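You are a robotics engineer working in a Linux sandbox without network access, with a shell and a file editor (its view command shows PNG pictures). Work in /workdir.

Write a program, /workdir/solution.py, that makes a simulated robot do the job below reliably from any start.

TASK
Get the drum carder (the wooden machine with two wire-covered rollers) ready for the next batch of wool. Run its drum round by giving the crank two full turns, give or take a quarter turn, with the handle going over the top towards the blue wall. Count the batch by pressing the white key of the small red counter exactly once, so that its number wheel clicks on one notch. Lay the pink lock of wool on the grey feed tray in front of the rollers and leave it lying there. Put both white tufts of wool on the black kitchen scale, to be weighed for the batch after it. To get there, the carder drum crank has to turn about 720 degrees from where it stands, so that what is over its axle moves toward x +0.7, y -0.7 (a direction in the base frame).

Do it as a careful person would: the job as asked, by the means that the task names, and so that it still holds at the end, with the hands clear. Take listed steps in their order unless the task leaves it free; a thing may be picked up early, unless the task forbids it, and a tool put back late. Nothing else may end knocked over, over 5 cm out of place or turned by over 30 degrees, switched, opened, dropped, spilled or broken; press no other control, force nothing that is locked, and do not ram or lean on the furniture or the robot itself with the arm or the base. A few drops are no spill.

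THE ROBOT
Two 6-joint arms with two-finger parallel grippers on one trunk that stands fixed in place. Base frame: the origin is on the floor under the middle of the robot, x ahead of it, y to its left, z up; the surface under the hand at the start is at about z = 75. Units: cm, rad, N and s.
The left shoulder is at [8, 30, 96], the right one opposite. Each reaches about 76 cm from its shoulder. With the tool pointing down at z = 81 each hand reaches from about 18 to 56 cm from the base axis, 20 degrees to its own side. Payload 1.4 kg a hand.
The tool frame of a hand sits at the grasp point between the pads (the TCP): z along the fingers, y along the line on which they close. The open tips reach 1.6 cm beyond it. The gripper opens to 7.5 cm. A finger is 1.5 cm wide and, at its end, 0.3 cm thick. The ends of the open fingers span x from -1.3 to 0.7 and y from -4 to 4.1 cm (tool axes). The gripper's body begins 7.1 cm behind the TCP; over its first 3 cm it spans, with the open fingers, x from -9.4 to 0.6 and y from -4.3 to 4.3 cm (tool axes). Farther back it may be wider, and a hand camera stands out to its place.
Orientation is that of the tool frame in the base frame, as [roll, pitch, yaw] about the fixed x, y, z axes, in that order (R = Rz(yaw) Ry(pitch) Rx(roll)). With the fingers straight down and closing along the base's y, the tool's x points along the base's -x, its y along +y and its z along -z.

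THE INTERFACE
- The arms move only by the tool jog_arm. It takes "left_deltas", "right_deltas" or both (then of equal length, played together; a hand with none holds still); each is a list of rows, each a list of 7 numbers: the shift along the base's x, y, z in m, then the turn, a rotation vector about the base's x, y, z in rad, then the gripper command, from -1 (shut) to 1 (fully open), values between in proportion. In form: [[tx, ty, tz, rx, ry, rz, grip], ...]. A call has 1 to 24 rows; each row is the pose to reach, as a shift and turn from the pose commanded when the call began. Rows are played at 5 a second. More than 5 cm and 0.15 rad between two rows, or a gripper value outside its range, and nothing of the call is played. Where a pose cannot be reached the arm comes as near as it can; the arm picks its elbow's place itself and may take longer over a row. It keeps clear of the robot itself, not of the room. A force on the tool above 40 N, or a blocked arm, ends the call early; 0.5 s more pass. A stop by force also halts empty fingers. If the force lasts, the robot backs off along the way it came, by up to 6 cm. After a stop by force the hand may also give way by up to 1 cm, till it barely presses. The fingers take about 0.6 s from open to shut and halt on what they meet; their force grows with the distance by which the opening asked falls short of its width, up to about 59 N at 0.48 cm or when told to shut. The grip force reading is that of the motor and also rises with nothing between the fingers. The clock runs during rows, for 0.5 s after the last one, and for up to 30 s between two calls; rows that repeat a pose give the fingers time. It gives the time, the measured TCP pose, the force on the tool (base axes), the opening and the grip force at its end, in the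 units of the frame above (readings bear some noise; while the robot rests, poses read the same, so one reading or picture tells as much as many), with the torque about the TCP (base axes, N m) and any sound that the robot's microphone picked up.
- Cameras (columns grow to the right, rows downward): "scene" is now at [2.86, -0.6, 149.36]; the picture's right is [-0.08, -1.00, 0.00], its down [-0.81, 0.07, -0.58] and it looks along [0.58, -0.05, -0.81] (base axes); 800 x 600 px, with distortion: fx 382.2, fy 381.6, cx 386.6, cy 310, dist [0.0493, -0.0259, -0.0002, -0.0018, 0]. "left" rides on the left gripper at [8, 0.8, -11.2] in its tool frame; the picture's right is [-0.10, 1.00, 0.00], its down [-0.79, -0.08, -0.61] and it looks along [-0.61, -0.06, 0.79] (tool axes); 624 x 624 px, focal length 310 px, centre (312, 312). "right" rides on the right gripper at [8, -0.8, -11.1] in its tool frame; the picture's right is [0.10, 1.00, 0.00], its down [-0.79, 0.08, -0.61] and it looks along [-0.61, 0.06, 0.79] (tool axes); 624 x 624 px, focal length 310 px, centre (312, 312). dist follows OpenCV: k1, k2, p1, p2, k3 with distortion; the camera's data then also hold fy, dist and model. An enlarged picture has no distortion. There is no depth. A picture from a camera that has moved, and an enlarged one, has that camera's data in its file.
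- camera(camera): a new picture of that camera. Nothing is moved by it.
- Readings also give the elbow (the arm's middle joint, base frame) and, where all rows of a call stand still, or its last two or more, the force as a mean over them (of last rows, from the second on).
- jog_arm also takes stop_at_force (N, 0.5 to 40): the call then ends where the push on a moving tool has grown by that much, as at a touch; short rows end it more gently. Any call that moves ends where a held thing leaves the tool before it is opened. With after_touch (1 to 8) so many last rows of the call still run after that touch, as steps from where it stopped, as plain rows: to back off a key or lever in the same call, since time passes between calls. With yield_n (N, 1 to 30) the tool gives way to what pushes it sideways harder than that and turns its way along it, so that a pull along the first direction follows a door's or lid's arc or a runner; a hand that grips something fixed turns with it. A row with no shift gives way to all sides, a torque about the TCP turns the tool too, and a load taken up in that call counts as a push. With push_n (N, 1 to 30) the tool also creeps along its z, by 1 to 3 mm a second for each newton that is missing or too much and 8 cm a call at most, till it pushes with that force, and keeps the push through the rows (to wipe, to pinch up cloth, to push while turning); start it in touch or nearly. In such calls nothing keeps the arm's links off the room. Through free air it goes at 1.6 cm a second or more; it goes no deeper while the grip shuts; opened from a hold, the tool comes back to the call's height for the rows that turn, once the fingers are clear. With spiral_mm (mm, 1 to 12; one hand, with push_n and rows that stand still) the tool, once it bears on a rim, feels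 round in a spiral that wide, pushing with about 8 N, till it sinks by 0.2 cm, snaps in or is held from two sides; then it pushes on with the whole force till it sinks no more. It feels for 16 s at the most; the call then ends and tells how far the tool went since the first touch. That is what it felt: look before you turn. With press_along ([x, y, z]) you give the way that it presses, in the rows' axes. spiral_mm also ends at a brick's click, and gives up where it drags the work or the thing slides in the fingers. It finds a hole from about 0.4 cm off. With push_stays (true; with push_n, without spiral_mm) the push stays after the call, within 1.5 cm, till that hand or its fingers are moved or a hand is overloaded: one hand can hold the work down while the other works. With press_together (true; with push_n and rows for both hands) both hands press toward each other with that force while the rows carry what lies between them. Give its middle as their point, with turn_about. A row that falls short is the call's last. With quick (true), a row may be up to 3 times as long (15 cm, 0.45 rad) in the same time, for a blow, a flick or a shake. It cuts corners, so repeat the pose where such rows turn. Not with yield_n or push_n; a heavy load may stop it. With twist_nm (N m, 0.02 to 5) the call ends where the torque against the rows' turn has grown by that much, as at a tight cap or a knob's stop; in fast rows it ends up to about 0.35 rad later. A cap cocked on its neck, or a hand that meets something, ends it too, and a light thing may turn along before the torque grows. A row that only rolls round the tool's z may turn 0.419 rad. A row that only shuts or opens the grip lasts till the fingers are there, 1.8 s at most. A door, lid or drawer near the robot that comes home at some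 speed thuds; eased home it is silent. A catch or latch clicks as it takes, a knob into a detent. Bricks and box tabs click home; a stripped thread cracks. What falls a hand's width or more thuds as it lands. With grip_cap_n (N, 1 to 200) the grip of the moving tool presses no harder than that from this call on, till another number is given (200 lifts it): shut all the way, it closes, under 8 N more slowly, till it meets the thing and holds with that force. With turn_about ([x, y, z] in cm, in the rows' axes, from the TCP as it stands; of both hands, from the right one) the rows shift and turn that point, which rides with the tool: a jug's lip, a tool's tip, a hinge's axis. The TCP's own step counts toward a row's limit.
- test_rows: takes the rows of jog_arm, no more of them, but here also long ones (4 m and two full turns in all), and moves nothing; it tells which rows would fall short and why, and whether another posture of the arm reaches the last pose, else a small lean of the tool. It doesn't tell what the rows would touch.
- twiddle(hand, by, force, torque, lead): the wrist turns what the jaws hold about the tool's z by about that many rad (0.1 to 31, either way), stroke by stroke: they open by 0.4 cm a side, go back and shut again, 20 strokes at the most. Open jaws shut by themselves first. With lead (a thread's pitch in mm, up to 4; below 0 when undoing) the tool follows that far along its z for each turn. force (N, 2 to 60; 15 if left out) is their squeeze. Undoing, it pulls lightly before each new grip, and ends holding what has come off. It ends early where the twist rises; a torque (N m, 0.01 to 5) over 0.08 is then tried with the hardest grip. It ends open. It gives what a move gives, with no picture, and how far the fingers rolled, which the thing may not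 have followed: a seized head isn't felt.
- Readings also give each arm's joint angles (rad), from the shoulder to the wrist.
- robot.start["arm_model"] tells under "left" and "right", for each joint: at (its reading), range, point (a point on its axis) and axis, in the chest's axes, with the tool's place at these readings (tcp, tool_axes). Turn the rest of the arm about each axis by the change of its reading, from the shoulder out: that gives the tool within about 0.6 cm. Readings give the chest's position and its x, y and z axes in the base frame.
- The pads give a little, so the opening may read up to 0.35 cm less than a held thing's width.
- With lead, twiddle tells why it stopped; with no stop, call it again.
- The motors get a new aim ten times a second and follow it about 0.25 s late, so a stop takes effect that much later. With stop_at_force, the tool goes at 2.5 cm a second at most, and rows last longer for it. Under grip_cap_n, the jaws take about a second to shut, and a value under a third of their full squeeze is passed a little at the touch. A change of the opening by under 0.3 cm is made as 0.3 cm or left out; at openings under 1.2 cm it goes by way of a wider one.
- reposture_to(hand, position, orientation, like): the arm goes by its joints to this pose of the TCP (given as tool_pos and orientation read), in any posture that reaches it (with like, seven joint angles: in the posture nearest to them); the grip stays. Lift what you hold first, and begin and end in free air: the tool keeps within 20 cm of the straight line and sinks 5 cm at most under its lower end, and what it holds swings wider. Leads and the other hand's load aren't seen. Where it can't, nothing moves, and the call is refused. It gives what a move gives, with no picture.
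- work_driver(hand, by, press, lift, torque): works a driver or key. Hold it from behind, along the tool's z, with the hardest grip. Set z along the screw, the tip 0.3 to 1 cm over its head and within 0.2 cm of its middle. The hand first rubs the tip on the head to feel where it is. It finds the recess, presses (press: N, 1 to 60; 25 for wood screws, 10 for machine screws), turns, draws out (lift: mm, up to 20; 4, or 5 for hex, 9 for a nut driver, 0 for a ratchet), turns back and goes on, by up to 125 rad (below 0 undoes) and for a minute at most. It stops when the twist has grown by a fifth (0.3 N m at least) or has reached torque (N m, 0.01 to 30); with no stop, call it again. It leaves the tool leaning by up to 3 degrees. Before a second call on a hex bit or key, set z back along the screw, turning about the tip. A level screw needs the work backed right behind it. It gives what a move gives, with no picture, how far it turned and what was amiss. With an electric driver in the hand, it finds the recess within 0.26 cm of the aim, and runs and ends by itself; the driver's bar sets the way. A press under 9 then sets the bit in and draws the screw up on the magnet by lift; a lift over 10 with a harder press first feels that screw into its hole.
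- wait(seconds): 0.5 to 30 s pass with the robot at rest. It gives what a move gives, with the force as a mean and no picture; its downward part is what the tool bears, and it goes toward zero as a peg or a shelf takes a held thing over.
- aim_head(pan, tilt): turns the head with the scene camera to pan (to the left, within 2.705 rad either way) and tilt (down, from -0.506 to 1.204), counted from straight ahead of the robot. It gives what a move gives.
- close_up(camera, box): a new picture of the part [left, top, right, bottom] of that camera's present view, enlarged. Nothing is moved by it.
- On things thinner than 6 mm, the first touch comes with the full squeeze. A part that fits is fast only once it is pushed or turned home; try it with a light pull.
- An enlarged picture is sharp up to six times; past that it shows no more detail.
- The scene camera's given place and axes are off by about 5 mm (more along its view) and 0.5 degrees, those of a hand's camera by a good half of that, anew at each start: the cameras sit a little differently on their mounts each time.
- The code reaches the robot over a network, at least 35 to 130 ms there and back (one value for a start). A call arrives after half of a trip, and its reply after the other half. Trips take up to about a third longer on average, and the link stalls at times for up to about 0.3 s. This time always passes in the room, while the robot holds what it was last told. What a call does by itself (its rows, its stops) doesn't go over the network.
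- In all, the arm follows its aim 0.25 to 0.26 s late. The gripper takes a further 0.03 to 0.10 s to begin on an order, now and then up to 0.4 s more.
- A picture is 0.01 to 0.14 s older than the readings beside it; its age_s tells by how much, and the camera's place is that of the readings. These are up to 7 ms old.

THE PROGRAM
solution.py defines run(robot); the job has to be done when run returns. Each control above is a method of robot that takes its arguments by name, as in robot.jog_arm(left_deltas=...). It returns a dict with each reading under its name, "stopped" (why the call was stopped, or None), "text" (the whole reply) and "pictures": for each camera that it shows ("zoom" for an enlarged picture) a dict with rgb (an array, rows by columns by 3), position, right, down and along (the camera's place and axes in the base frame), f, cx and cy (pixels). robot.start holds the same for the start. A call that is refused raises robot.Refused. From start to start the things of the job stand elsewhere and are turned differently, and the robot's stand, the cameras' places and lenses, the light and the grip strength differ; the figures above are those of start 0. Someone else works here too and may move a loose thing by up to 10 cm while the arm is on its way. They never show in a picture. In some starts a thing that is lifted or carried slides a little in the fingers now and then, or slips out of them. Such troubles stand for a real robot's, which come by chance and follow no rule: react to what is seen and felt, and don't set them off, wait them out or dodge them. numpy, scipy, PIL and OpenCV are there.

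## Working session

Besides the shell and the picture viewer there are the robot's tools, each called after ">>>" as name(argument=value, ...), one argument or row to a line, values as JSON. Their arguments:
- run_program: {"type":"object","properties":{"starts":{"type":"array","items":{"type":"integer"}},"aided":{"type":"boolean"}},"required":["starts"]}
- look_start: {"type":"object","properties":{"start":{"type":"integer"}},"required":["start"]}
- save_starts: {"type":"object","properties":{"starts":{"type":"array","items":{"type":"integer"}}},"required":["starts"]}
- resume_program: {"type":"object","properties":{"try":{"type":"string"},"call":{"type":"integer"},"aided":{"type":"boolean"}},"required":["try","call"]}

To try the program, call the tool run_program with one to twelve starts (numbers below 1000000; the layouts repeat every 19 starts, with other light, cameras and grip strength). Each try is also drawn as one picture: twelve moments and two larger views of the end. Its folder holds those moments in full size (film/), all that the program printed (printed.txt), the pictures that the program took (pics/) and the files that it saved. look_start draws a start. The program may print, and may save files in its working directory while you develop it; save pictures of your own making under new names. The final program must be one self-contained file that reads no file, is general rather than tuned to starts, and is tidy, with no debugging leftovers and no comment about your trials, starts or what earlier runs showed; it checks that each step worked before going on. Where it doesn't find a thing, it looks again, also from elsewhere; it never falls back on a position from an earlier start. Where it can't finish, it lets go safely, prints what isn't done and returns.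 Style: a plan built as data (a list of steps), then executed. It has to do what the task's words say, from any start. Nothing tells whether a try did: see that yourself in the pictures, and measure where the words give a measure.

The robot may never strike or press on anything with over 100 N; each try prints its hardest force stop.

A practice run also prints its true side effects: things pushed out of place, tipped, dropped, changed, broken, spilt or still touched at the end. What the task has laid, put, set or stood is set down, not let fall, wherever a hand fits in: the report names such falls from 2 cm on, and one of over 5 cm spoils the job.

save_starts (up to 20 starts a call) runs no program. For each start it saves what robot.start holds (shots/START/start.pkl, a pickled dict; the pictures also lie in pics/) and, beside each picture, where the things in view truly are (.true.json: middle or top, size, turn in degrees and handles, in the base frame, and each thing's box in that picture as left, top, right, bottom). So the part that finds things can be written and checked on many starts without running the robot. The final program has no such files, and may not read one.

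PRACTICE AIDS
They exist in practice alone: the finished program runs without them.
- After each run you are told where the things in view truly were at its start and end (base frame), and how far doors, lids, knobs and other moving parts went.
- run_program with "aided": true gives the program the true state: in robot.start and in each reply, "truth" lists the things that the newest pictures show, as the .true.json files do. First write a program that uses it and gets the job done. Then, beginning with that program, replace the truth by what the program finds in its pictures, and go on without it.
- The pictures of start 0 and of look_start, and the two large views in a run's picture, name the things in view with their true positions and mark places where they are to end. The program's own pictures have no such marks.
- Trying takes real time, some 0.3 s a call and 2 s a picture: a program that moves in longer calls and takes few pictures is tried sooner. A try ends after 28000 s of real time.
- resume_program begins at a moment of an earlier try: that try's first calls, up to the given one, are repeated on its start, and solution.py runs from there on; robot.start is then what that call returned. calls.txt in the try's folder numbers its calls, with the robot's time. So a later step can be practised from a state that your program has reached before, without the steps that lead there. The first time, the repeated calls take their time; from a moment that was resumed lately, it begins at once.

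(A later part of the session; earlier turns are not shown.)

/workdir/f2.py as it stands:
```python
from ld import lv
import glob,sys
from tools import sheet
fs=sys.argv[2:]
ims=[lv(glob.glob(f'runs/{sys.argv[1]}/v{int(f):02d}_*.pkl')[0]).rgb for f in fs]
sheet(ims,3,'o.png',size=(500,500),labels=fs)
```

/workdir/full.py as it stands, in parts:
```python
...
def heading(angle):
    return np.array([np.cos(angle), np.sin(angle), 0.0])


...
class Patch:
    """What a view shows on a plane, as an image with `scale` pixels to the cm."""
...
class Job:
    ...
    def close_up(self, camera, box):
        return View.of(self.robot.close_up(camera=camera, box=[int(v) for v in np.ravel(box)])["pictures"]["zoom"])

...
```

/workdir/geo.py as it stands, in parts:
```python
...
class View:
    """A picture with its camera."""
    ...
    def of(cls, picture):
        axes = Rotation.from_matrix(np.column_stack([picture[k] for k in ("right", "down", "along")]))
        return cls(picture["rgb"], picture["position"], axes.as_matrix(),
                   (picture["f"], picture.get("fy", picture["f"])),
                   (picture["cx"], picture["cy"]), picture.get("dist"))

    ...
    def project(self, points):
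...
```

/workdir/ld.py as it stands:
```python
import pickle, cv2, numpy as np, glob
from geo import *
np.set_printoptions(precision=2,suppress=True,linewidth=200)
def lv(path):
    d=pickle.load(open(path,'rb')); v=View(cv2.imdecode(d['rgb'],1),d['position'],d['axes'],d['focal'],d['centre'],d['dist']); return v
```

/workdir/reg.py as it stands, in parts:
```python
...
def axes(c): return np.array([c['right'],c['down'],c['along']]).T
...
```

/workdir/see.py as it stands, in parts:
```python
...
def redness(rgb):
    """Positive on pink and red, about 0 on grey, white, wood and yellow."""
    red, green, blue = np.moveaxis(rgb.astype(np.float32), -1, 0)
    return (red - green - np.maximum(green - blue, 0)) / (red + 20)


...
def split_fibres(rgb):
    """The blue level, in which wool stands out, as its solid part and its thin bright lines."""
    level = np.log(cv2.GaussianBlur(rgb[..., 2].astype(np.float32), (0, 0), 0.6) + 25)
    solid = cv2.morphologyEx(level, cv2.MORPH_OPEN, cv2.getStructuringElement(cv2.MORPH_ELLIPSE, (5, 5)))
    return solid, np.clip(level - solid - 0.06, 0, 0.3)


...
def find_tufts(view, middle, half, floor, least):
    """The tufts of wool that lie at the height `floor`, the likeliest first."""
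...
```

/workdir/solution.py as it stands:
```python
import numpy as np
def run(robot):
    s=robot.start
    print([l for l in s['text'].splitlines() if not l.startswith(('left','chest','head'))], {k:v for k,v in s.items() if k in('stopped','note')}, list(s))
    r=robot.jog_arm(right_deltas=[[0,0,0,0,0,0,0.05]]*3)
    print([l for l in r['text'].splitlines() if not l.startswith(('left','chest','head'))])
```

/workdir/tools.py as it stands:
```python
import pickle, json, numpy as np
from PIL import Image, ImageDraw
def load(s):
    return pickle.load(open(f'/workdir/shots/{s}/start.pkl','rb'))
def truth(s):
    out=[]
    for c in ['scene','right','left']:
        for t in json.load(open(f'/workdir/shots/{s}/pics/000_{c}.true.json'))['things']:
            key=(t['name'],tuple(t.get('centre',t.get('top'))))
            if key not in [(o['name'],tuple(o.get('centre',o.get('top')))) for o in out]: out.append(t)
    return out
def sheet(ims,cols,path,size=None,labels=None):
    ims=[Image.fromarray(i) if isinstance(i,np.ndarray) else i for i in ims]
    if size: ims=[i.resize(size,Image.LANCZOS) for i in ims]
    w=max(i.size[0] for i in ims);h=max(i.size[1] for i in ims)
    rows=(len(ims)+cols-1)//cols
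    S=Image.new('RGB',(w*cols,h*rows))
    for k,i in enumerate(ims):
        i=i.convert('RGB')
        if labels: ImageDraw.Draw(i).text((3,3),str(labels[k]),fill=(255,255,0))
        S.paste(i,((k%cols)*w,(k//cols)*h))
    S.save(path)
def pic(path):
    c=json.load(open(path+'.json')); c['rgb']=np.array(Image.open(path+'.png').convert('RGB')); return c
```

>>> resume_program(
  try="023_start24",
  call=246,
)

```text
start 24: the program ran to its end; ended at 274 s after 1 calls; force stops 0; side effects: none; picture: runs/027_start24/film.png
truly, at the start (base frame, cm): carder drum crank middle [79.5, -20.2, 85.8], turned to 0.0 degrees (shut 0.0, open 360.0); counter key middle [29.8, -15.4, 80.7], slid to -0.0 (shut 0.0, open 0.5); lock of wool middle [35.1, 10.7, 76.0], turned -123.0 degrees; feed tray of the carder top [63.8, -4.4, 78.0], turned -135.0 degrees; lock of wool middle [40.3, 6.4, 76.0], turned -135.0 degrees; kitchen scale pan top [45.1, -33.8, 76.8], turned -135.0 degrees; wisp of wool middle [39.0, -9.7, 76.1], turned 84.0 degrees; kitchen scale tare button middle [33.9, -30.3, 76.9], slid to -0.0 (shut 0.0, open 0.2); number wheel middle [31.1, -13.6, 77.7], turned to -0.0 degrees (shut 0.0, open 360.0); row counter middle [31.1, -14.1, 77.5], turned -135.0 degrees; index card middle [23.7, -42.1, 75.0], turned -135.0 degrees; kitchen scale middle [43.8, -32.5, 75.9], turned -135.0 degrees; sanding block middle [48.8, 17.7, 76.5], turned -45.0 degrees; ink pad middle [34.6, -51.6, 75.8], turned -135.0 degrees; cone of yarn middle [21.6, -56.2, 80.9], turned -135.0 degrees; sponge middle [29.0, -2.1, 76.6]
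truly, at the end (base frame, cm): carder drum crank middle [79.5, -20.2, 85.8], turned to 713.4 degrees (shut 0.0, open 360.0); counter key middle [29.8, -15.4, 80.7], slid to -0.0 (shut 0.0, open 0.5); lock of wool middle [64.7, -5.1, 79.0], turned -134.0 degrees; feed tray of the carder top [63.8, -4.4, 78.0], turned -135.0 degrees; lock of wool middle [40.3, 6.4, 76.0], turned -135.0 degrees; wisp of wool middle [39.0, -9.7, 76.1], turned 84.0 degrees; carder feed roller middle [70.8, -12.5, 81.6], turned to 142.7 degrees (shut 0.0, open 360.0); wire drum brush middle [47.0, 3.2, 76.1], turned -135.0 degrees; sanding block middle [48.8, 17.7, 76.5], turned -45.0 degrees; number wheel middle [31.1, -13.6, 77.7], turned to 35.7 degrees (shut 0.0, open 360.0); kitchen scale middle [43.8, -32.5, 75.9], turned -135.0 degrees; top notions cabinet drawer middle [43.7, -2.7, 53.7], slid to 0.0 (shut 0.0, open 31.5); row counter middle [31.1, -14.2, 77.5], turned -135.0 degrees; sponge middle [29.0, -2.1, 76.6]; mister trigger middle [69.9, -40.4, 92.6], turned to -0.0 degrees (shut 0.0, open 20.0); water mister middle [67.8, -42.5, 86.0], turned -135.0 degrees
truly, parts that move: carder drum crank turns from 0 (shut) to 360 (open) degrees: 0 at the start, 0 to 713.4 on the way, 713.4 at the end; counter key slides from 0 (shut) to 5 (open) mm: -0 at the start, -0 to -0 on the way, -0 at the end; kitchen scale tare button slides from 0 (shut) to 2 (open) mm: -0 at the start, -0 to -0 on the way, -0 at the end; number wheel turns from 0 (shut) to 360 (open) degrees: -0 at the start, -0 to 35.7 on the way, 35.7 at the end; carder feed roller turns from 0 (shut) to 360 (open) degrees: 142.7 at the start, 142.7 to 142.7 on the way, 142.7 at the end; top notions cabinet drawer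 slides from 0 (shut) to 315 (open) mm: 0 at the start, 0 to 0 on the way, 0 at the end; mister trigger turns from 0 (shut) to 20 (open) degrees: -0 at the start, -0 to -0 on the way, -0 at the end
['time: 273.0', 'right_tool_pos: [64.06, -4.87, 82.08]', 'right_orientation: [-2.943, 0.833, -2.239]', 'right_contact_force: [0.8, 2.3, 0.0]', 'right_mean force: [1.94, 0.93, -0.02]', 'right_ft_torque: [0.04, -0.05, -0.03]', 'right_gripper_width: 3.94', 'right_finger_force: 0.0', 'right_joint angles: [0.382, 1.021, 0.0, 1.134, 0.152, 1.379, -0.347]', 'right_elbow: [28.71, -20.9, 109.78]', "right hand out of reach, approached as far as the arm can: row 1 (row 1: the arm can't take that pose from this posture; short by 0.0 cm and 0.07 rad)", "right joints allow a turn about the tool's z of: [2.443, -1.745]"] {'stopped': None} ['stopped', 'text', 'time', 'left_tool_pos', 'left_orientation', 'left_contact_force', 'left_mean force', 'left_ft_torque', 'left_gripper_width', 'left_finger_force', 'left_joint angles', 'left_elbow', 'right_tool_pos', 'right_orientation', 'right_contact_force', 'right_mean force', 'right_ft_torque', 'right_gripper_width', 'right_finger_force', 'right_joint angles', 'right_elbow', 'right hand out of reach, approached as far as the arm can', "right joints allow a turn about the tool's z of", 'chest position', 'chest axes', 'head pan, tilt', 'pictures', 'arm_model']
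['time: 274.2', 'right_tool_pos: [64.05, -4.87, 82.07]', 'right_orientation: [-2.943, 0.833, -2.239]', 'right_contact_force: [0.5, 0.3, 0.3]', 'right_mean force: [0.74, 0.27, -0.31]', 'right_ft_torque: [0.03, -0.12, -0.02]', 'right_gripper_width: 3.94', 'right_finger_force: 0.1', 'right_joint angles: [0.382, 1.021, 0.0, 1.134, 0.152, 1.381, -0.347]', 'right_elbow: [28.71, -20.9, 109.78]', "right joints allow a turn about the tool's z of: [2.443, -1.745]"]
```

```bash
cd /workdir && python - <<'EOF'
from ld import *
for n in (11,19,32,13,34,15,36):
    v=lv(f'runs/023_start24/v{n}_hand.pkl'); print(n,v.position,v.axes[:,2])
import pickle
s=pickle.load(open('shots/0/start.pkl','rb'))
m=s['arm_model']['right']
print(m['at'],m['range'])
EOF
grep -h -E "STOP" runs/02[13]_*/trace.txt
```

```text
11 [ 31.58  -3.91 103.92] [ 0.5   0.62 -0.6 ]
19 [ 31.72  -4.21 104.21] [ 0.5   0.62 -0.6 ]
32 [ 30.41  -4.65 101.91] [ 0.5   0.62 -0.61]
13 [ 28.62 -20.01 103.17] [ 0.69  0.39 -0.61]
34 [ 27.73 -20.97 101.  ] [ 0.68  0.39 -0.62]
15 [ 27.71 -33.67 103.58] [ 0.79 -0.06 -0.61]
36 [ 26.19 -34.74 101.41] [ 0.79 -0.06 -0.61]
[0.38816, 0.02618, 0.0, 1.58336, 1.52908, 1.56399, 0.38676] [[-2.58309, 3.01942], [-1.53589, 2.05949], [0.0, 0.0], [0.03491, 3.05433], [-1.53589, 1.53589], [0.03491, 3.10669], [-2.05949, 2.05949]]
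STOP stopped in row 3 (right hand): the arm was blocked (hand on something outside); the comman [ 72.9 -35.5  89.2] [0.5, 0.3, -0.2]
STOP stopped in row 3 (right hand): the arm was blocked (hand on something outside); the comman [ 62.  -25.9  82.3] [0.1, -0.1, -1.2]
STOP stopped in row 7 (right hand): the arm was blocked (hand on something outside); the comman [ 64.7 -28.1  91.7] [-0.6, -0.4, 0.3]
STOP out of reach [64.1 -5.5 81. ] [1.5, 0.4, 0.1]
STOP stopped in row 15 (right hand): the arm was blocked; the commanded pose is now the measure [ 28.9 -45.7  97.9] [-1.2, 0.3, -0.9]
```

```bash
cd /workdir && grep -v '^[-0-9]*>' runs/023_start26/trace.txt | cut -c1-230 | sed -n '30,110p'; python f2.py 023_start26 45 46 47 48 49 50
```

```text
pose the wool [37.5  4.3 77.1] [ 0.4  0.3 -0.9] crowd 0.0
calib [-0.6 -0.2 -0.6] [ 1. -2.  3. -2.  3.  0.]
near [ 2.8 -5.4  0. ] 6 s0.74 [ 0.1 -0.2  0. ] -6 s0.26
pose the wool [37.6  4.2 77.1] [ 0.4  0.2 -0.9] crowd 0.0
creep [ 0.2 -0.1 -0.1] 98.0
calib [-0.  -0.1 -0.2] [ 1. -2.  3. -3.  3.  0.]
near [-1.9 -2.7  0. ] 12 s0.68 [ 2.6 -5.7  0. ] 12 s0.31
TROUBLE lay the pink lock on the feed tray the wool is not where it was [([35.9, 2.3, 76.0], 0), ([40.3, -0.7, 76.0], 0), ([39.6, -14.7, 76.1], 0)]
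keyscore 0.157
tufts [ 39.8 -14.9  76. ] 108 p0.00 s0.57 [40.8 -0.9 76. ] 36 p0.00 s0.34 [36.3  2.1 76. ] 36 p0.20 s0.30
pose the wool [36.   1.8 77.1] [ 0.4  0.3 -0.9] crowd 0.0
calib [0.  0.1 0.3] [ 1. -2.  3. -2.  3.  0.]
near [ 4.1 -3.4  0. ] 12 s0.68 [0.3 0.1 0. ] 0 s0.57
pose the wool [36.3  1.9 77.1] [ 0.4  0.3 -0.9] crowd 0.0
creep [-0.  -0.1 -0.2] 107.0
calib [ 0.1 -0.2 -0.2] [ 0. -2.  3. -3.  3.  0.]
near [-0.2 -0.2  0. ] 0 s0.41 [ 4.3 -3.2  0. ] -6 s0.38
creep [ 0.  -0.1  0.2] 108.0
shut 2.07 [ 0.1 -0.1  0.2] [([35.9, 2.2, 76.0], 0), ([40.3, -0.7, 76.0], 0), ([39.6, -14.7, 76.1], 0)]
pose the place for the wool [ 63.3 -13.   80.2] [ 0.5  0.4 -0.8] crowd 0.0
calib [-0.2 -0.2 -0. ] [-0. -2.  3. -2.  1. -0.]
creep [-0.1 -0.2 -0.1] 62.0
creep [0.7 0.2 0.8] 64.0
down 2.02 [-10.0, -3.1, 2.7] [([63.8, -12.6, 79.7], 12), ([40.3, -0.7, 76.0], 0), ([39.6, -14.7, 76.1], 0)]
keyscore 0.157
tufts [ 63.7 -12.1  79. ] 48 p0.09 s0.06 [ 39.8 -14.9  76. ] 108 p0.00 s0.56 [40.8 -0.9 76. ] 36 p0.00 s0.24
not seen the pink lock
calib [-0.2  0.  -0.2] [ 1. -3.  5. -3.  3.  1.]
tufts [40.8 -0.9 76. ] 42 p0.02 s0.52
not seen the pink lock
calib [0.6 0.3 0.9] [ 1. -1.  1. -1.  3.  0.]
tufts [40.6 -1.2 76. ] 48 p0.02 s0.55 [ 40.1 -15.4  76. ] 108 p0.03 s0.54
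not seen the pink lock
calib [ 0.3 -0.2  0.2] [-0. -1.  0. -1.  2.  0.]
tufts [ 40.1 -15.2  76. ] 90 p0.04 s0.36
not seen the pink lock
tufts [ 63.7 -12.1  79. ] 48 p0.11 s0.06 [ 39.8 -14.7  76. ] 108 p0.00 s0.50 [40.8 -0.9 76. ] 54 p0.00 s0.40
not seen the pink lock
tufts [40.8 -1.2 76. ] 54 p0.00 s0.48 [ 39.8 -15.2  76. ] 108 p0.00 s0.47
not seen the pink lock
TROUBLE lay the pink lock on the feed tray the pink lock is not to be seen [([63.3, -12.0, 79.0], 0), ([40.3, -0.7, 76.0], 0), ([39.6, -14.7, 76.1], 0)]
keyscore 0.150
tufts [40.8 -1.2 76. ] 54 p0.00 s0.48 [ 39.8 -15.2  76. ] 108 p0.00 s0.47
not seen the pink lock
calib [-0.5 -0.4 -0.7] [ 0. -3.  5. -4.  3.  1.]
tufts [40.3 -1.4 76. ] 48 p0.02 s0.68
not seen the pink lock
calib [0.7 0.4 0.9] [ 0. -2.  2. -2.  2.  0.]
tufts [ 39.8 -15.2  76. ] 114 p0.03 s0.60 [40.6 -1.2 76. ] 48 p0.02 s0.54
not seen the pink lock
calib [ 0.3 -0.3  0.3] [-0. -1.  1. -1.  2. -0.]
tufts [ 40.1 -15.4  76. ] 90 p0.04 s0.40
not seen the pink lock
tufts [ 39.8 -14.9  76. ] 114 p0.00 s0.54 [40.8 -0.7 76. ] 48 p0.00 s0.32
not seen the pink lock
tufts [ 39.8 -15.2  76. ] 108 p0.00 s0.49 [40.6 -1.4 76. ] 42 p0.00 s0.32
not seen the pink lock
TROUBLE lay the pink lock on the feed tray the pink lock is not to be seen [([63.3, -12.0, 79.0], 0), ([40.3, -0.7, 76.0], 0), ([39.6, -14.7, 76.1], 0)]
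keyscore 0.152
tufts [ 39.8 -15.2  76. ] 108 p0.00 s0.49 [40.6 -1.4 76. ] 42 p0.00 s0.32
not seen the pink lock
calib [-0.7 -0.2 -0.8] [ 0. -3.  6. -4.  3.  1.]
tufts [40.3 -1.4 76. ] 42 p0.02 s0.67
not seen the pink lock
calib [0.7 0.4 1. ] [ 0. -2.  2. -2.  2.  0.]
tufts [ 40.1 -15.7  76. ] 108 p0.03 s0.56 [40.6 -1.2 76. ] 48 p0.02 s0.52
not seen the pink lock
calib [ 0.3 -0.3  0.2] [-0. -1.  1. -1.  2. -0.]
tufts [ 40.1 -15.4  76. ] 90 p0.04 s0.41
not seen the pink lock
tufts [ 63.7 -12.1  79. ] 36 p0.10 s0.06 [ 39.8 -14.7  76. ] 108 p0.00 s0.54 [40.8 -0.9 76. ] 42 p0.00 s0.29
not seen the pink lock
tufts [ 63.7 -12.3  79. ] 48 p0.12 s0.06 [ 39.8 -15.2  76. ] 108 p0.00 s0.49 [40.6 -1.4 76. ] 54 p0.00 s0.45
keyscore 0.150
tufts [ 63.7 -12.3  79. ] 48 p0.12 s0.06 [ 39.8 -15.2  76. ] 108 p0.00 s0.49 [40.6 -1.4 76. ] 54 p0.00 s0.45
pose the wool [ 39.9 -15.2  77. ] [-0.   0.1 -1. ] crowd 0.0
calib [-0.3 -0.5 -0.3] [-1. -2.  2. -2.  2. -0.]
near [-0.2  0.1  0. ] 0 s0.33
pose the wool [ 39.7 -15.1  77. ] [-0.   0.1 -1. ] crowd 0.0
creep [ 0.1 -0.   0.1] 103.0
calib [-0.   0.1 -0. ] [-0. -2.  2. -2.  2. -1.]
```

View /workdir/o.png

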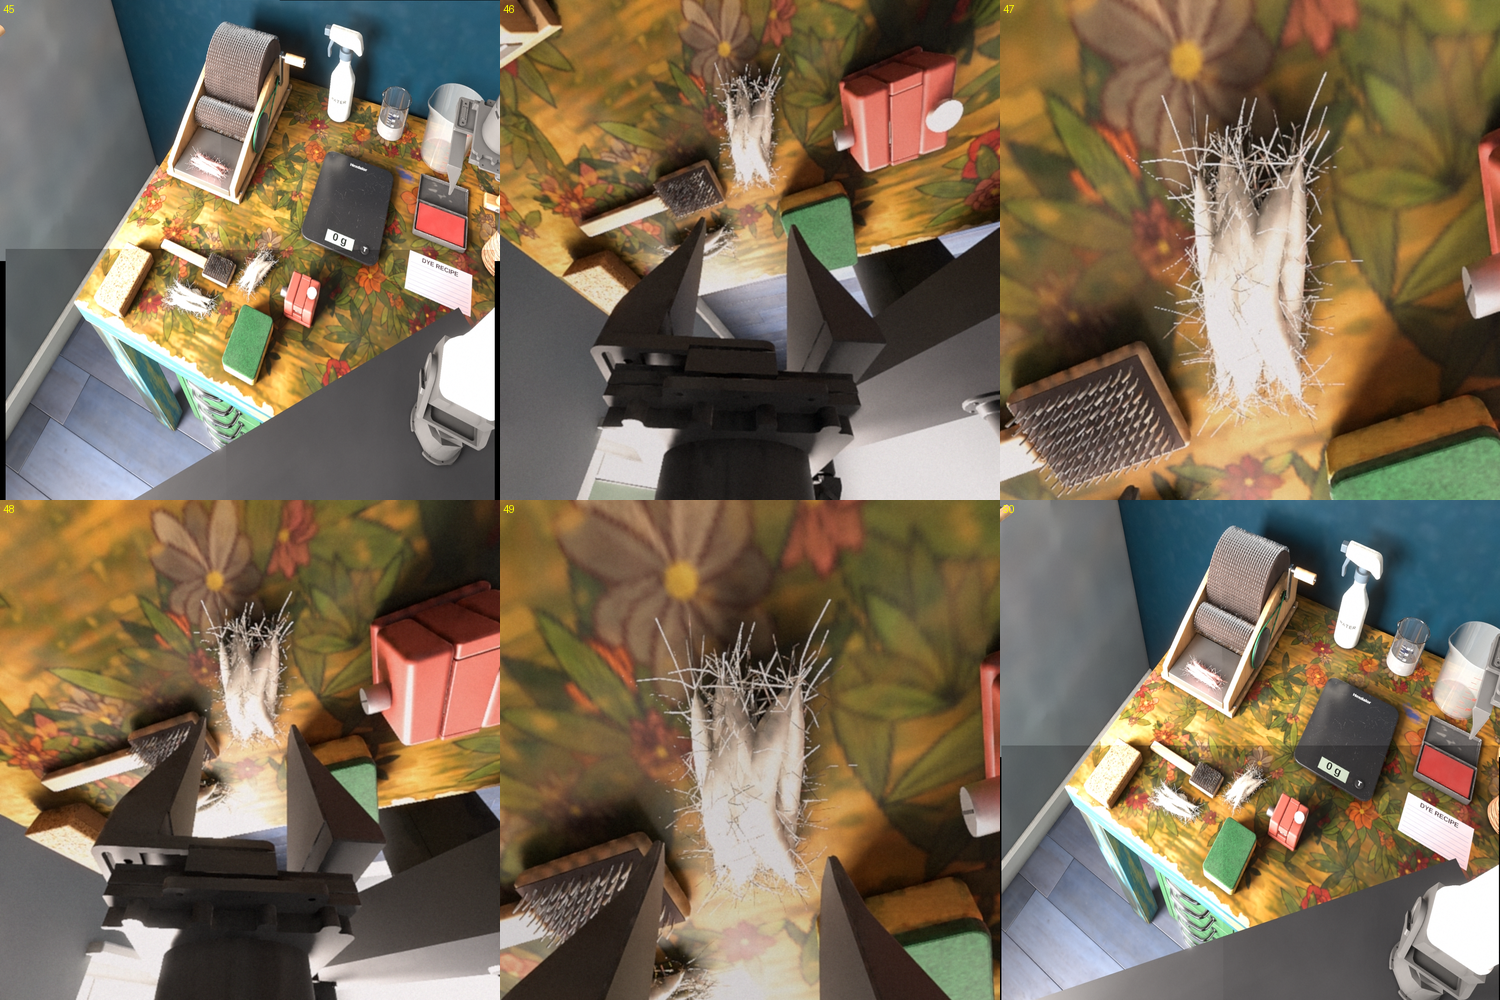

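```bash
cd /workdir && cat > f3.py <<'EOF'
import see
see.say=lambda *a:None
from see import *
from ld import lv
from tools import sheet
def parts(view, middle, yaw):
    patch = Patch(view, middle, (7, 4), 14, heading(yaw), heading(yaw + np.pi / 2))
    solid,fibres = split_fibres(patch.rgb)
    local = (patch.points - middle) @ patch.axes.T / (4.6, 2.1)
    radius, sector = np.linalg.norm(local, axis=2), np.arctan2(local[..., 1], local[..., 0]) // (np.pi / 4) % 8
    fringe = abs(radius - 1) < 0.25
    sec = [fibres[fringe & (sector == k)].mean() for k in range(8)]
    squared = (cv2.Sobel(fibres, -1, 1, 0) + 1j * cv2.Sobel(fibres, -1, 0, 1)) ** 2
    real, imaginary, power = (cv2.GaussianBlur(part.copy(), (0, 0), 8)[fringe] for part in (squared.real, squared.imag, abs(squared)))
    combed = np.hypot(real, imaginary).sum() / (power.sum() + 1e-6)
    print(np.array(sec)*100,'combed %.2f'%combed)
    return [patch.rgb, np.dstack([np.clip((solid-3.5)*110,0,255)]*3).astype(np.uint8), np.dstack([fibres*800]*3).astype(np.uint8), np.dstack([np.clip(redness(patch.rgb)*600+60,0,255)]*3).astype(np.uint8)]
ims=[]
for f,m,y in [('023_start24/v05_survey',(35.1,11.2,76.05),57),('023_start24/v31_survey',(64.4,-4.4,79.05),45),('023_start26/v45_survey',(63.7,-12.2,79.05),45),('023_start26/v49_near',(39.7,-15.1,76.05),108),('023_start26/v47_near',(39.7,-15.1,76.05),108),('023_start26/v45_survey',(40.7,-1.2,76.05),45)]:
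    v=lv('runs/'+f+'.pkl'); m=np.array(m)
    ims+=parts(v,m,np.radians(y))
    print([(t.middle-m,round(t.score,2),round(float(t.pinkness),2)) for t in find_tufts(v,m,14,m[2]-1.05,0.005)][:3])
sheet(ims,4,'o.png',size=(336,192))
EOF
python f3.py
```

```text
[0.06 0.   0.34 2.29 5.37 5.15 3.21 1.22] combed 0.28
[(array([ 5.33, -4.67,  0.  ]), np.float32(0.35), -0.09), (array([ 0.08, -0.42,  0.  ]), np.float32(0.04), 0.11), (array([  2.08, -13.92,   0.  ]), np.float32(0.01), 0.01)]
[1.48 1.69 0.64 1.48 3.44 5.43 2.79 1.24] combed 0.34
[(array([-0.17, -0.17,  0.  ]), np.float32(0.13), 0.12), (array([ 4.58, -3.17,  0.  ]), np.float32(0.01), 0.01)]
[0.92 0.99 0.52 0.94 1.79 5.11 2.79 1.16] combed 0.37
[(array([-0.17, -0.17,  0.  ]), np.float32(0.07), 0.11), (array([-13.92,  13.83,   0.  ]), np.float32(0.01), -0.0)]
[0.23 1.96 3.19 8.6  8.77 2.52 1.51 0.2 ] combed 0.33
[(array([0.33, 0.58, 0.  ]), np.float32(0.02), 0.02), (array([0.58, 6.08, 0.  ]), np.float32(0.01), 0.07)]
[1.06 2.55 4.29 9.32 8.59 4.31 4.48 1.65] combed 0.32
[(array([ 0.08, -0.17,  0.  ]), np.float32(0.34), 0.03), (array([1.83, 3.58, 0.  ]), np.float32(0.01), 0.11)]
[2.   2.3  3.27 3.73 3.3  1.11 4.41 1.9 ] combed 0.30
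[(array([0.08, 0.08, 0.  ]), np.float32(0.38), 0.0), (array([ -1.42, -13.92,   0.  ]), np.float32(0.28), 0.01), (array([ 0.83, -6.17,  0.  ]), np.float32(0.04), 0.08)]
```

View /workdir/o.png

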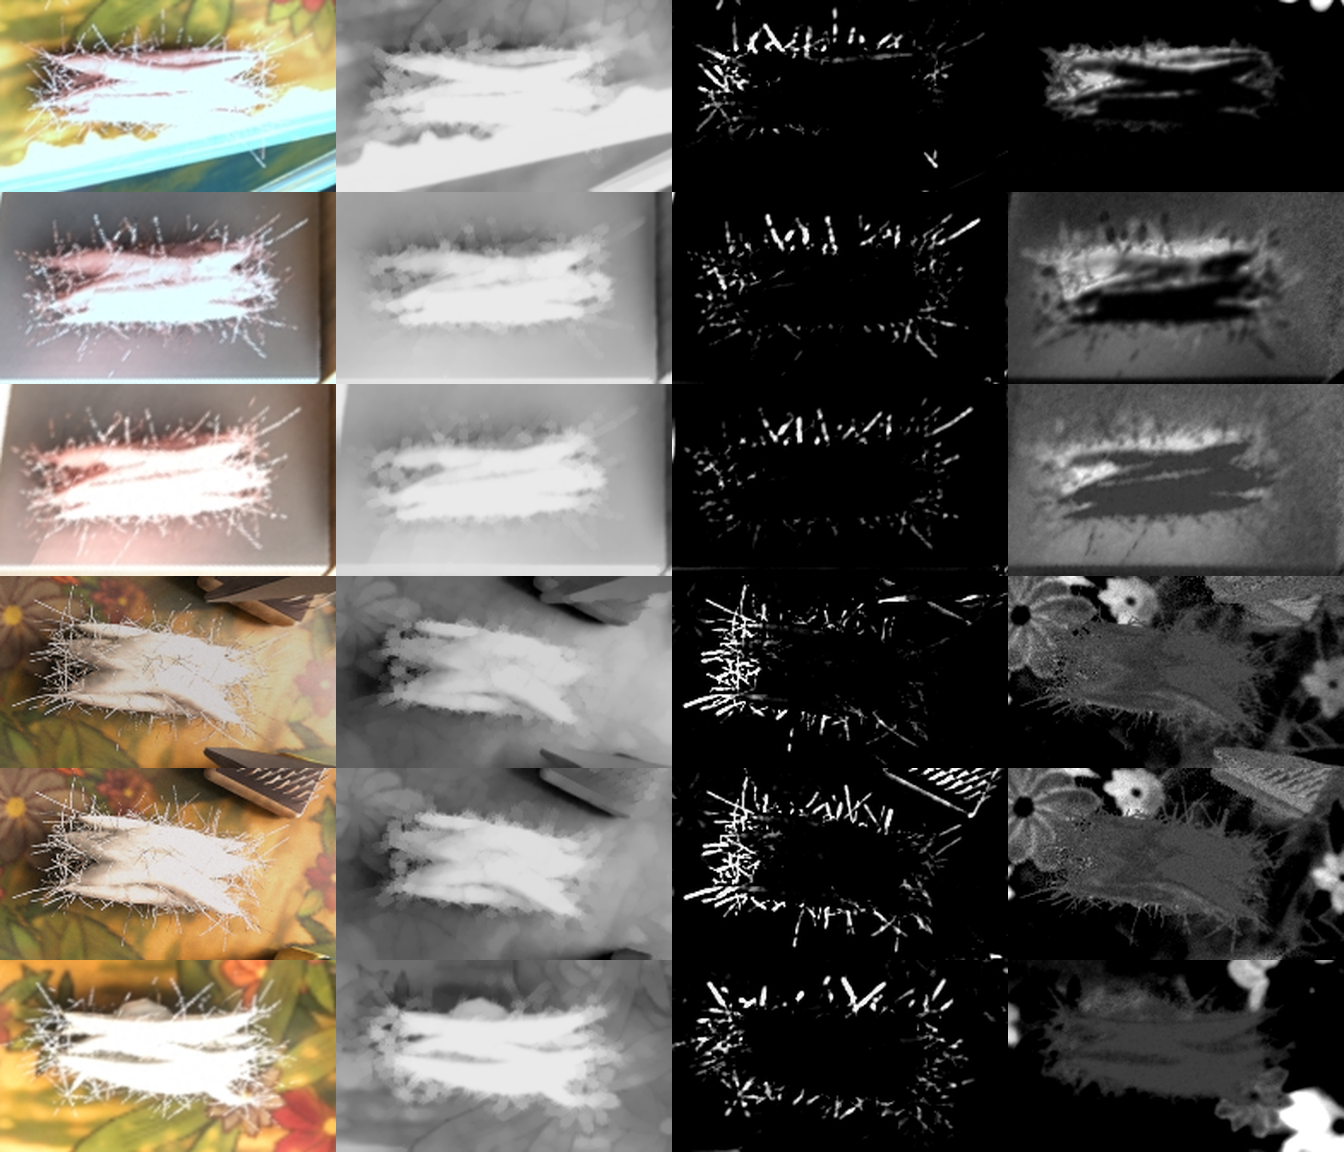

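```bash
cd /workdir && grep -n aim_head runs/023_start24/calls.txt | head -4 && python - <<'EOF'
g=open('geo.py').read()
open('solution.py','w').write(g+'''
import pickle
def keep(tag,v):
    d=dict(v.__dict__);d['rgb']=cv2.imencode('.png',v.rgb)[1];pickle.dump(d,open('%s.pkl'%tag,'wb'))
def run(robot):
    wide=View.of(robot.camera(camera='scene')['pictures']['scene']); keep('wide',wide)
    for i,m in enumerate([(35.1,10.7,76),(40.3,6.4,76),(39,-9.7,76),(64,-4.6,79)]):
        for r in (7,11,16):
            p=wide.project([np.array(m)+r*heading(a) for a in np.radians(range(0,360,45))])
            box=np.r_[p.min(0),p.max(0)].astype(int).tolist()
            keep('z%d_%d'%(i,r),View.of(robot.close_up(camera='scene',box=box)['pictures']['zoom']))
    robot.aim_head(pan=2.5,tilt=-0.5)
''')
EOF
```

```text
2:2 3.4 s aim_head
127:127 127.5 s aim_head
153:153 154.0 s aim_head
181:181 189.0 s aim_head
```

>>> resume_program(
  try="023_start24",
  call=127,
)

```text
start 24: the program ran to its end; ended at 133 s after 14 calls; force stops 0; side effects: none; picture: runs/028_start24/film.png
truly, at the start (base frame, cm): carder drum crank middle [79.5, -20.2, 85.8], turned to 0.0 degrees (shut 0.0, open 360.0); counter key middle [29.8, -15.4, 80.7], slid to -0.0 (shut 0.0, open 0.5); lock of wool middle [35.1, 10.7, 76.0], turned -123.0 degrees; feed tray of the carder top [63.8, -4.4, 78.0], turned -135.0 degrees; lock of wool middle [40.3, 6.4, 76.0], turned -135.0 degrees; kitchen scale pan top [45.1, -33.8, 76.8], turned -135.0 degrees; wisp of wool middle [39.0, -9.7, 76.1], turned 84.0 degrees; kitchen scale tare button middle [33.9, -30.3, 76.9], slid to -0.0 (shut 0.0, open 0.2); number wheel middle [31.1, -13.6, 77.7], turned to -0.0 degrees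 (shut 0.0, open 360.0); row counter middle [31.1, -14.1, 77.5], turned -135.0 degrees; index card middle [23.7, -42.1, 75.0], turned -135.0 degrees; kitchen scale middle [43.8, -32.5, 75.9], turned -135.0 degrees; sanding block middle [48.8, 17.7, 76.5], turned -45.0 degrees; ink pad middle [34.6, -51.6, 75.8], turned -135.0 degrees; cone of yarn middle [21.6, -56.2, 80.9], turned -135.0 degrees; sponge middle [29.0, -2.1, 76.6]
truly, at the end (base frame, cm): carder drum crank middle [79.5, -20.2, 85.8], turned to 713.4 degrees (shut 0.0, open 360.0); lock of wool middle [35.1, 10.7, 76.0], turned -123.0 degrees; feed tray of the carder top [63.8, -4.4, 78.0], turned -135.0 degrees; lock of wool middle [40.3, 6.4, 76.0], turned -135.0 degrees; kitchen scale pan top [45.1, -33.8, 76.8], turned -135.0 degrees; wisp of wool middle [39.0, -9.7, 76.1], turned 84.0 degrees; cone of yarn middle [21.6, -56.2, 80.9], turned -135.0 degrees; index card middle [23.7, -42.1, 75.0], turned -135.0 degrees; ink pad middle [34.6, -51.6, 75.8], turned -135.0 degrees; rubber stamp middle [30.4, -64.3, 78.9], turned -135.0 degrees; kitchen scale tare button middle [33.9, -30.3, 76.9], slid to -0.0 (shut 0.0, open 0.2); measuring jug middle [45.3, -62.2, 82.2], turned -115.0 degrees; weaving comb middle [19.1, -67.2, 75.5], turned -135.0 degrees; kitchen scale middle [43.8, -32.5, 75.9], turned -135.0 degrees; sanding block middle [48.8, 17.7, 76.5], turned -45.0 degrees; water beaker middle [36.8, -73.5, 79.7], turned -135.0 degrees
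truly, parts that move: carder drum crank turns from 0 (shut) to 360 (open) degrees: 0 at the start, 0 to 713.4 on the way, 713.4 at the end; counter key slides from 0 (shut) to 5 (open) mm: -0 at the start, -0 to -0 on the way, -0 at the end; kitchen scale tare button slides from 0 (shut) to 2 (open) mm: -0 at the start, -0 to -0 on the way, -0 at the end; number wheel turns from 0 (shut) to 360 (open) degrees: -0 at the start, -0 to -0 on the way, -0 at the end; winder crank turns from 0 (shut) to 360 (open) degrees: 0 at the start, 0 to 0 on the way, 0 at the end; mister trigger turns from 0 (shut) to 20 (open) degrees: -0 at the start, -0 to -0 on the way, -0 at the end; carder feed roller turns from 0 (shut) to 360 (open) degrees: 0 at the start, 0 to 142.7 on the way, 142.7 at the end
```

```bash
cd /workdir && cat > f4.py <<'EOF'
import see,sys
see.say=lambda *a:None
from see import *
from ld import lv
from tools import sheet
ims=[]
for r in (7,11,16):
  for i,m in enumerate([(35.1,10.7,76),(40.3,6.4,76),(39,-9.7,76),(64,-4.6,79)]):
    v=lv(f'runs/{sys.argv[1]}/z{i}_{r}.pkl'); m=np.array(m); ims.append(v.rgb)
    print(r,i,v.rgb.shape,v.focal,[(t.middle-m,round(float(t.score),2),round(float(t.pinkness),2)) for t in find_tufts(v,m,13,m[2]-1.05,0.02)][:3])
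sheet(ims,4,'o.png',size=(360,300))
EOF
python f4.py $(ls runs | tail -1)
```

```text
7 0 (602, 800, 3) [3381.6 3381.6] [(array([ 4.58, -4.42,  0.  ]), 0.55, -0.06), (array([0.58, 0.83, 0.  ]), 0.54, 0.22), (array([ 1.33, -3.17,  0.  ]), 0.05, 0.21)]
7 1 (602, 800, 3) [3729.9 3729.9] [(array([ 0.08, -0.17,  0.  ]), 0.81, -0.07), (array([-4.42,  5.08,  0.  ]), 0.48, 0.22), (array([-0.42,  4.83,  0.  ]), 0.08, 0.06)]
7 2 (602, 800, 3) [3901.5 3901.5] [(array([0.08, 0.33, 0.  ]), 0.74, -0.04), (array([-3.42, -2.17,  0.  ]), 0.04, -0.0)]
7 3 (602, 800, 3) [5364.4 5364.4] []
11 0 (602, 800, 3) [2131.4 2131.4] [(array([ 5.08, -4.67,  0.  ]), 0.84, -0.07), (array([0.58, 0.83, 0.  ]), 0.36, 0.21), (array([4.08, 0.33, 0.  ]), 0.07, 0.08)]
11 1 (602, 800, 3) [2345.2 2345.2] [(array([-0.17, -0.42,  0.  ]), 0.8, -0.07), (array([-4.42,  5.08,  0.  ]), 0.36, 0.21), (array([-0.67,  4.83,  0.  ]), 0.05, 0.06)]
11 2 (602, 800, 3) [2461.9 2461.9] [(array([0.08, 0.33, 0.  ]), 0.65, -0.06)]
11 3 (602, 800, 3) [3401. 3401.] [(array([ 7.58, -7.67,  0.  ]), 0.24, 0.08)]
16 0 (602, 800, 3) [1457.5 1457.5] [(array([ 5.08, -4.42,  0.  ]), 0.73, -0.08), (array([0.58, 0.83, 0.  ]), 0.18, 0.18), (array([  5.58, -12.92,   0.  ]), 0.04, 0.04)]
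16 1 (602, 800, 3) [1613.6 1613.6] [(array([ 0.08, -0.17,  0.  ]), 0.74, -0.08), (array([-4.42,  5.08,  0.  ]), 0.3, 0.19), (array([ -0.42, -12.67,   0.  ]), 0.03, -0.0)]
16 2 (602, 800, 3) [1688.9 1688.9] [(array([0.08, 0.58, 0.  ]), 0.64, -0.06), (array([-0.17, 11.58,  0.  ]), 0.04, -0.0), (array([ 7.33, 12.83,  0.  ]), 0.02, 0.0)]
16 3 (602, 800, 3) [2310.6 2310.6] []
```

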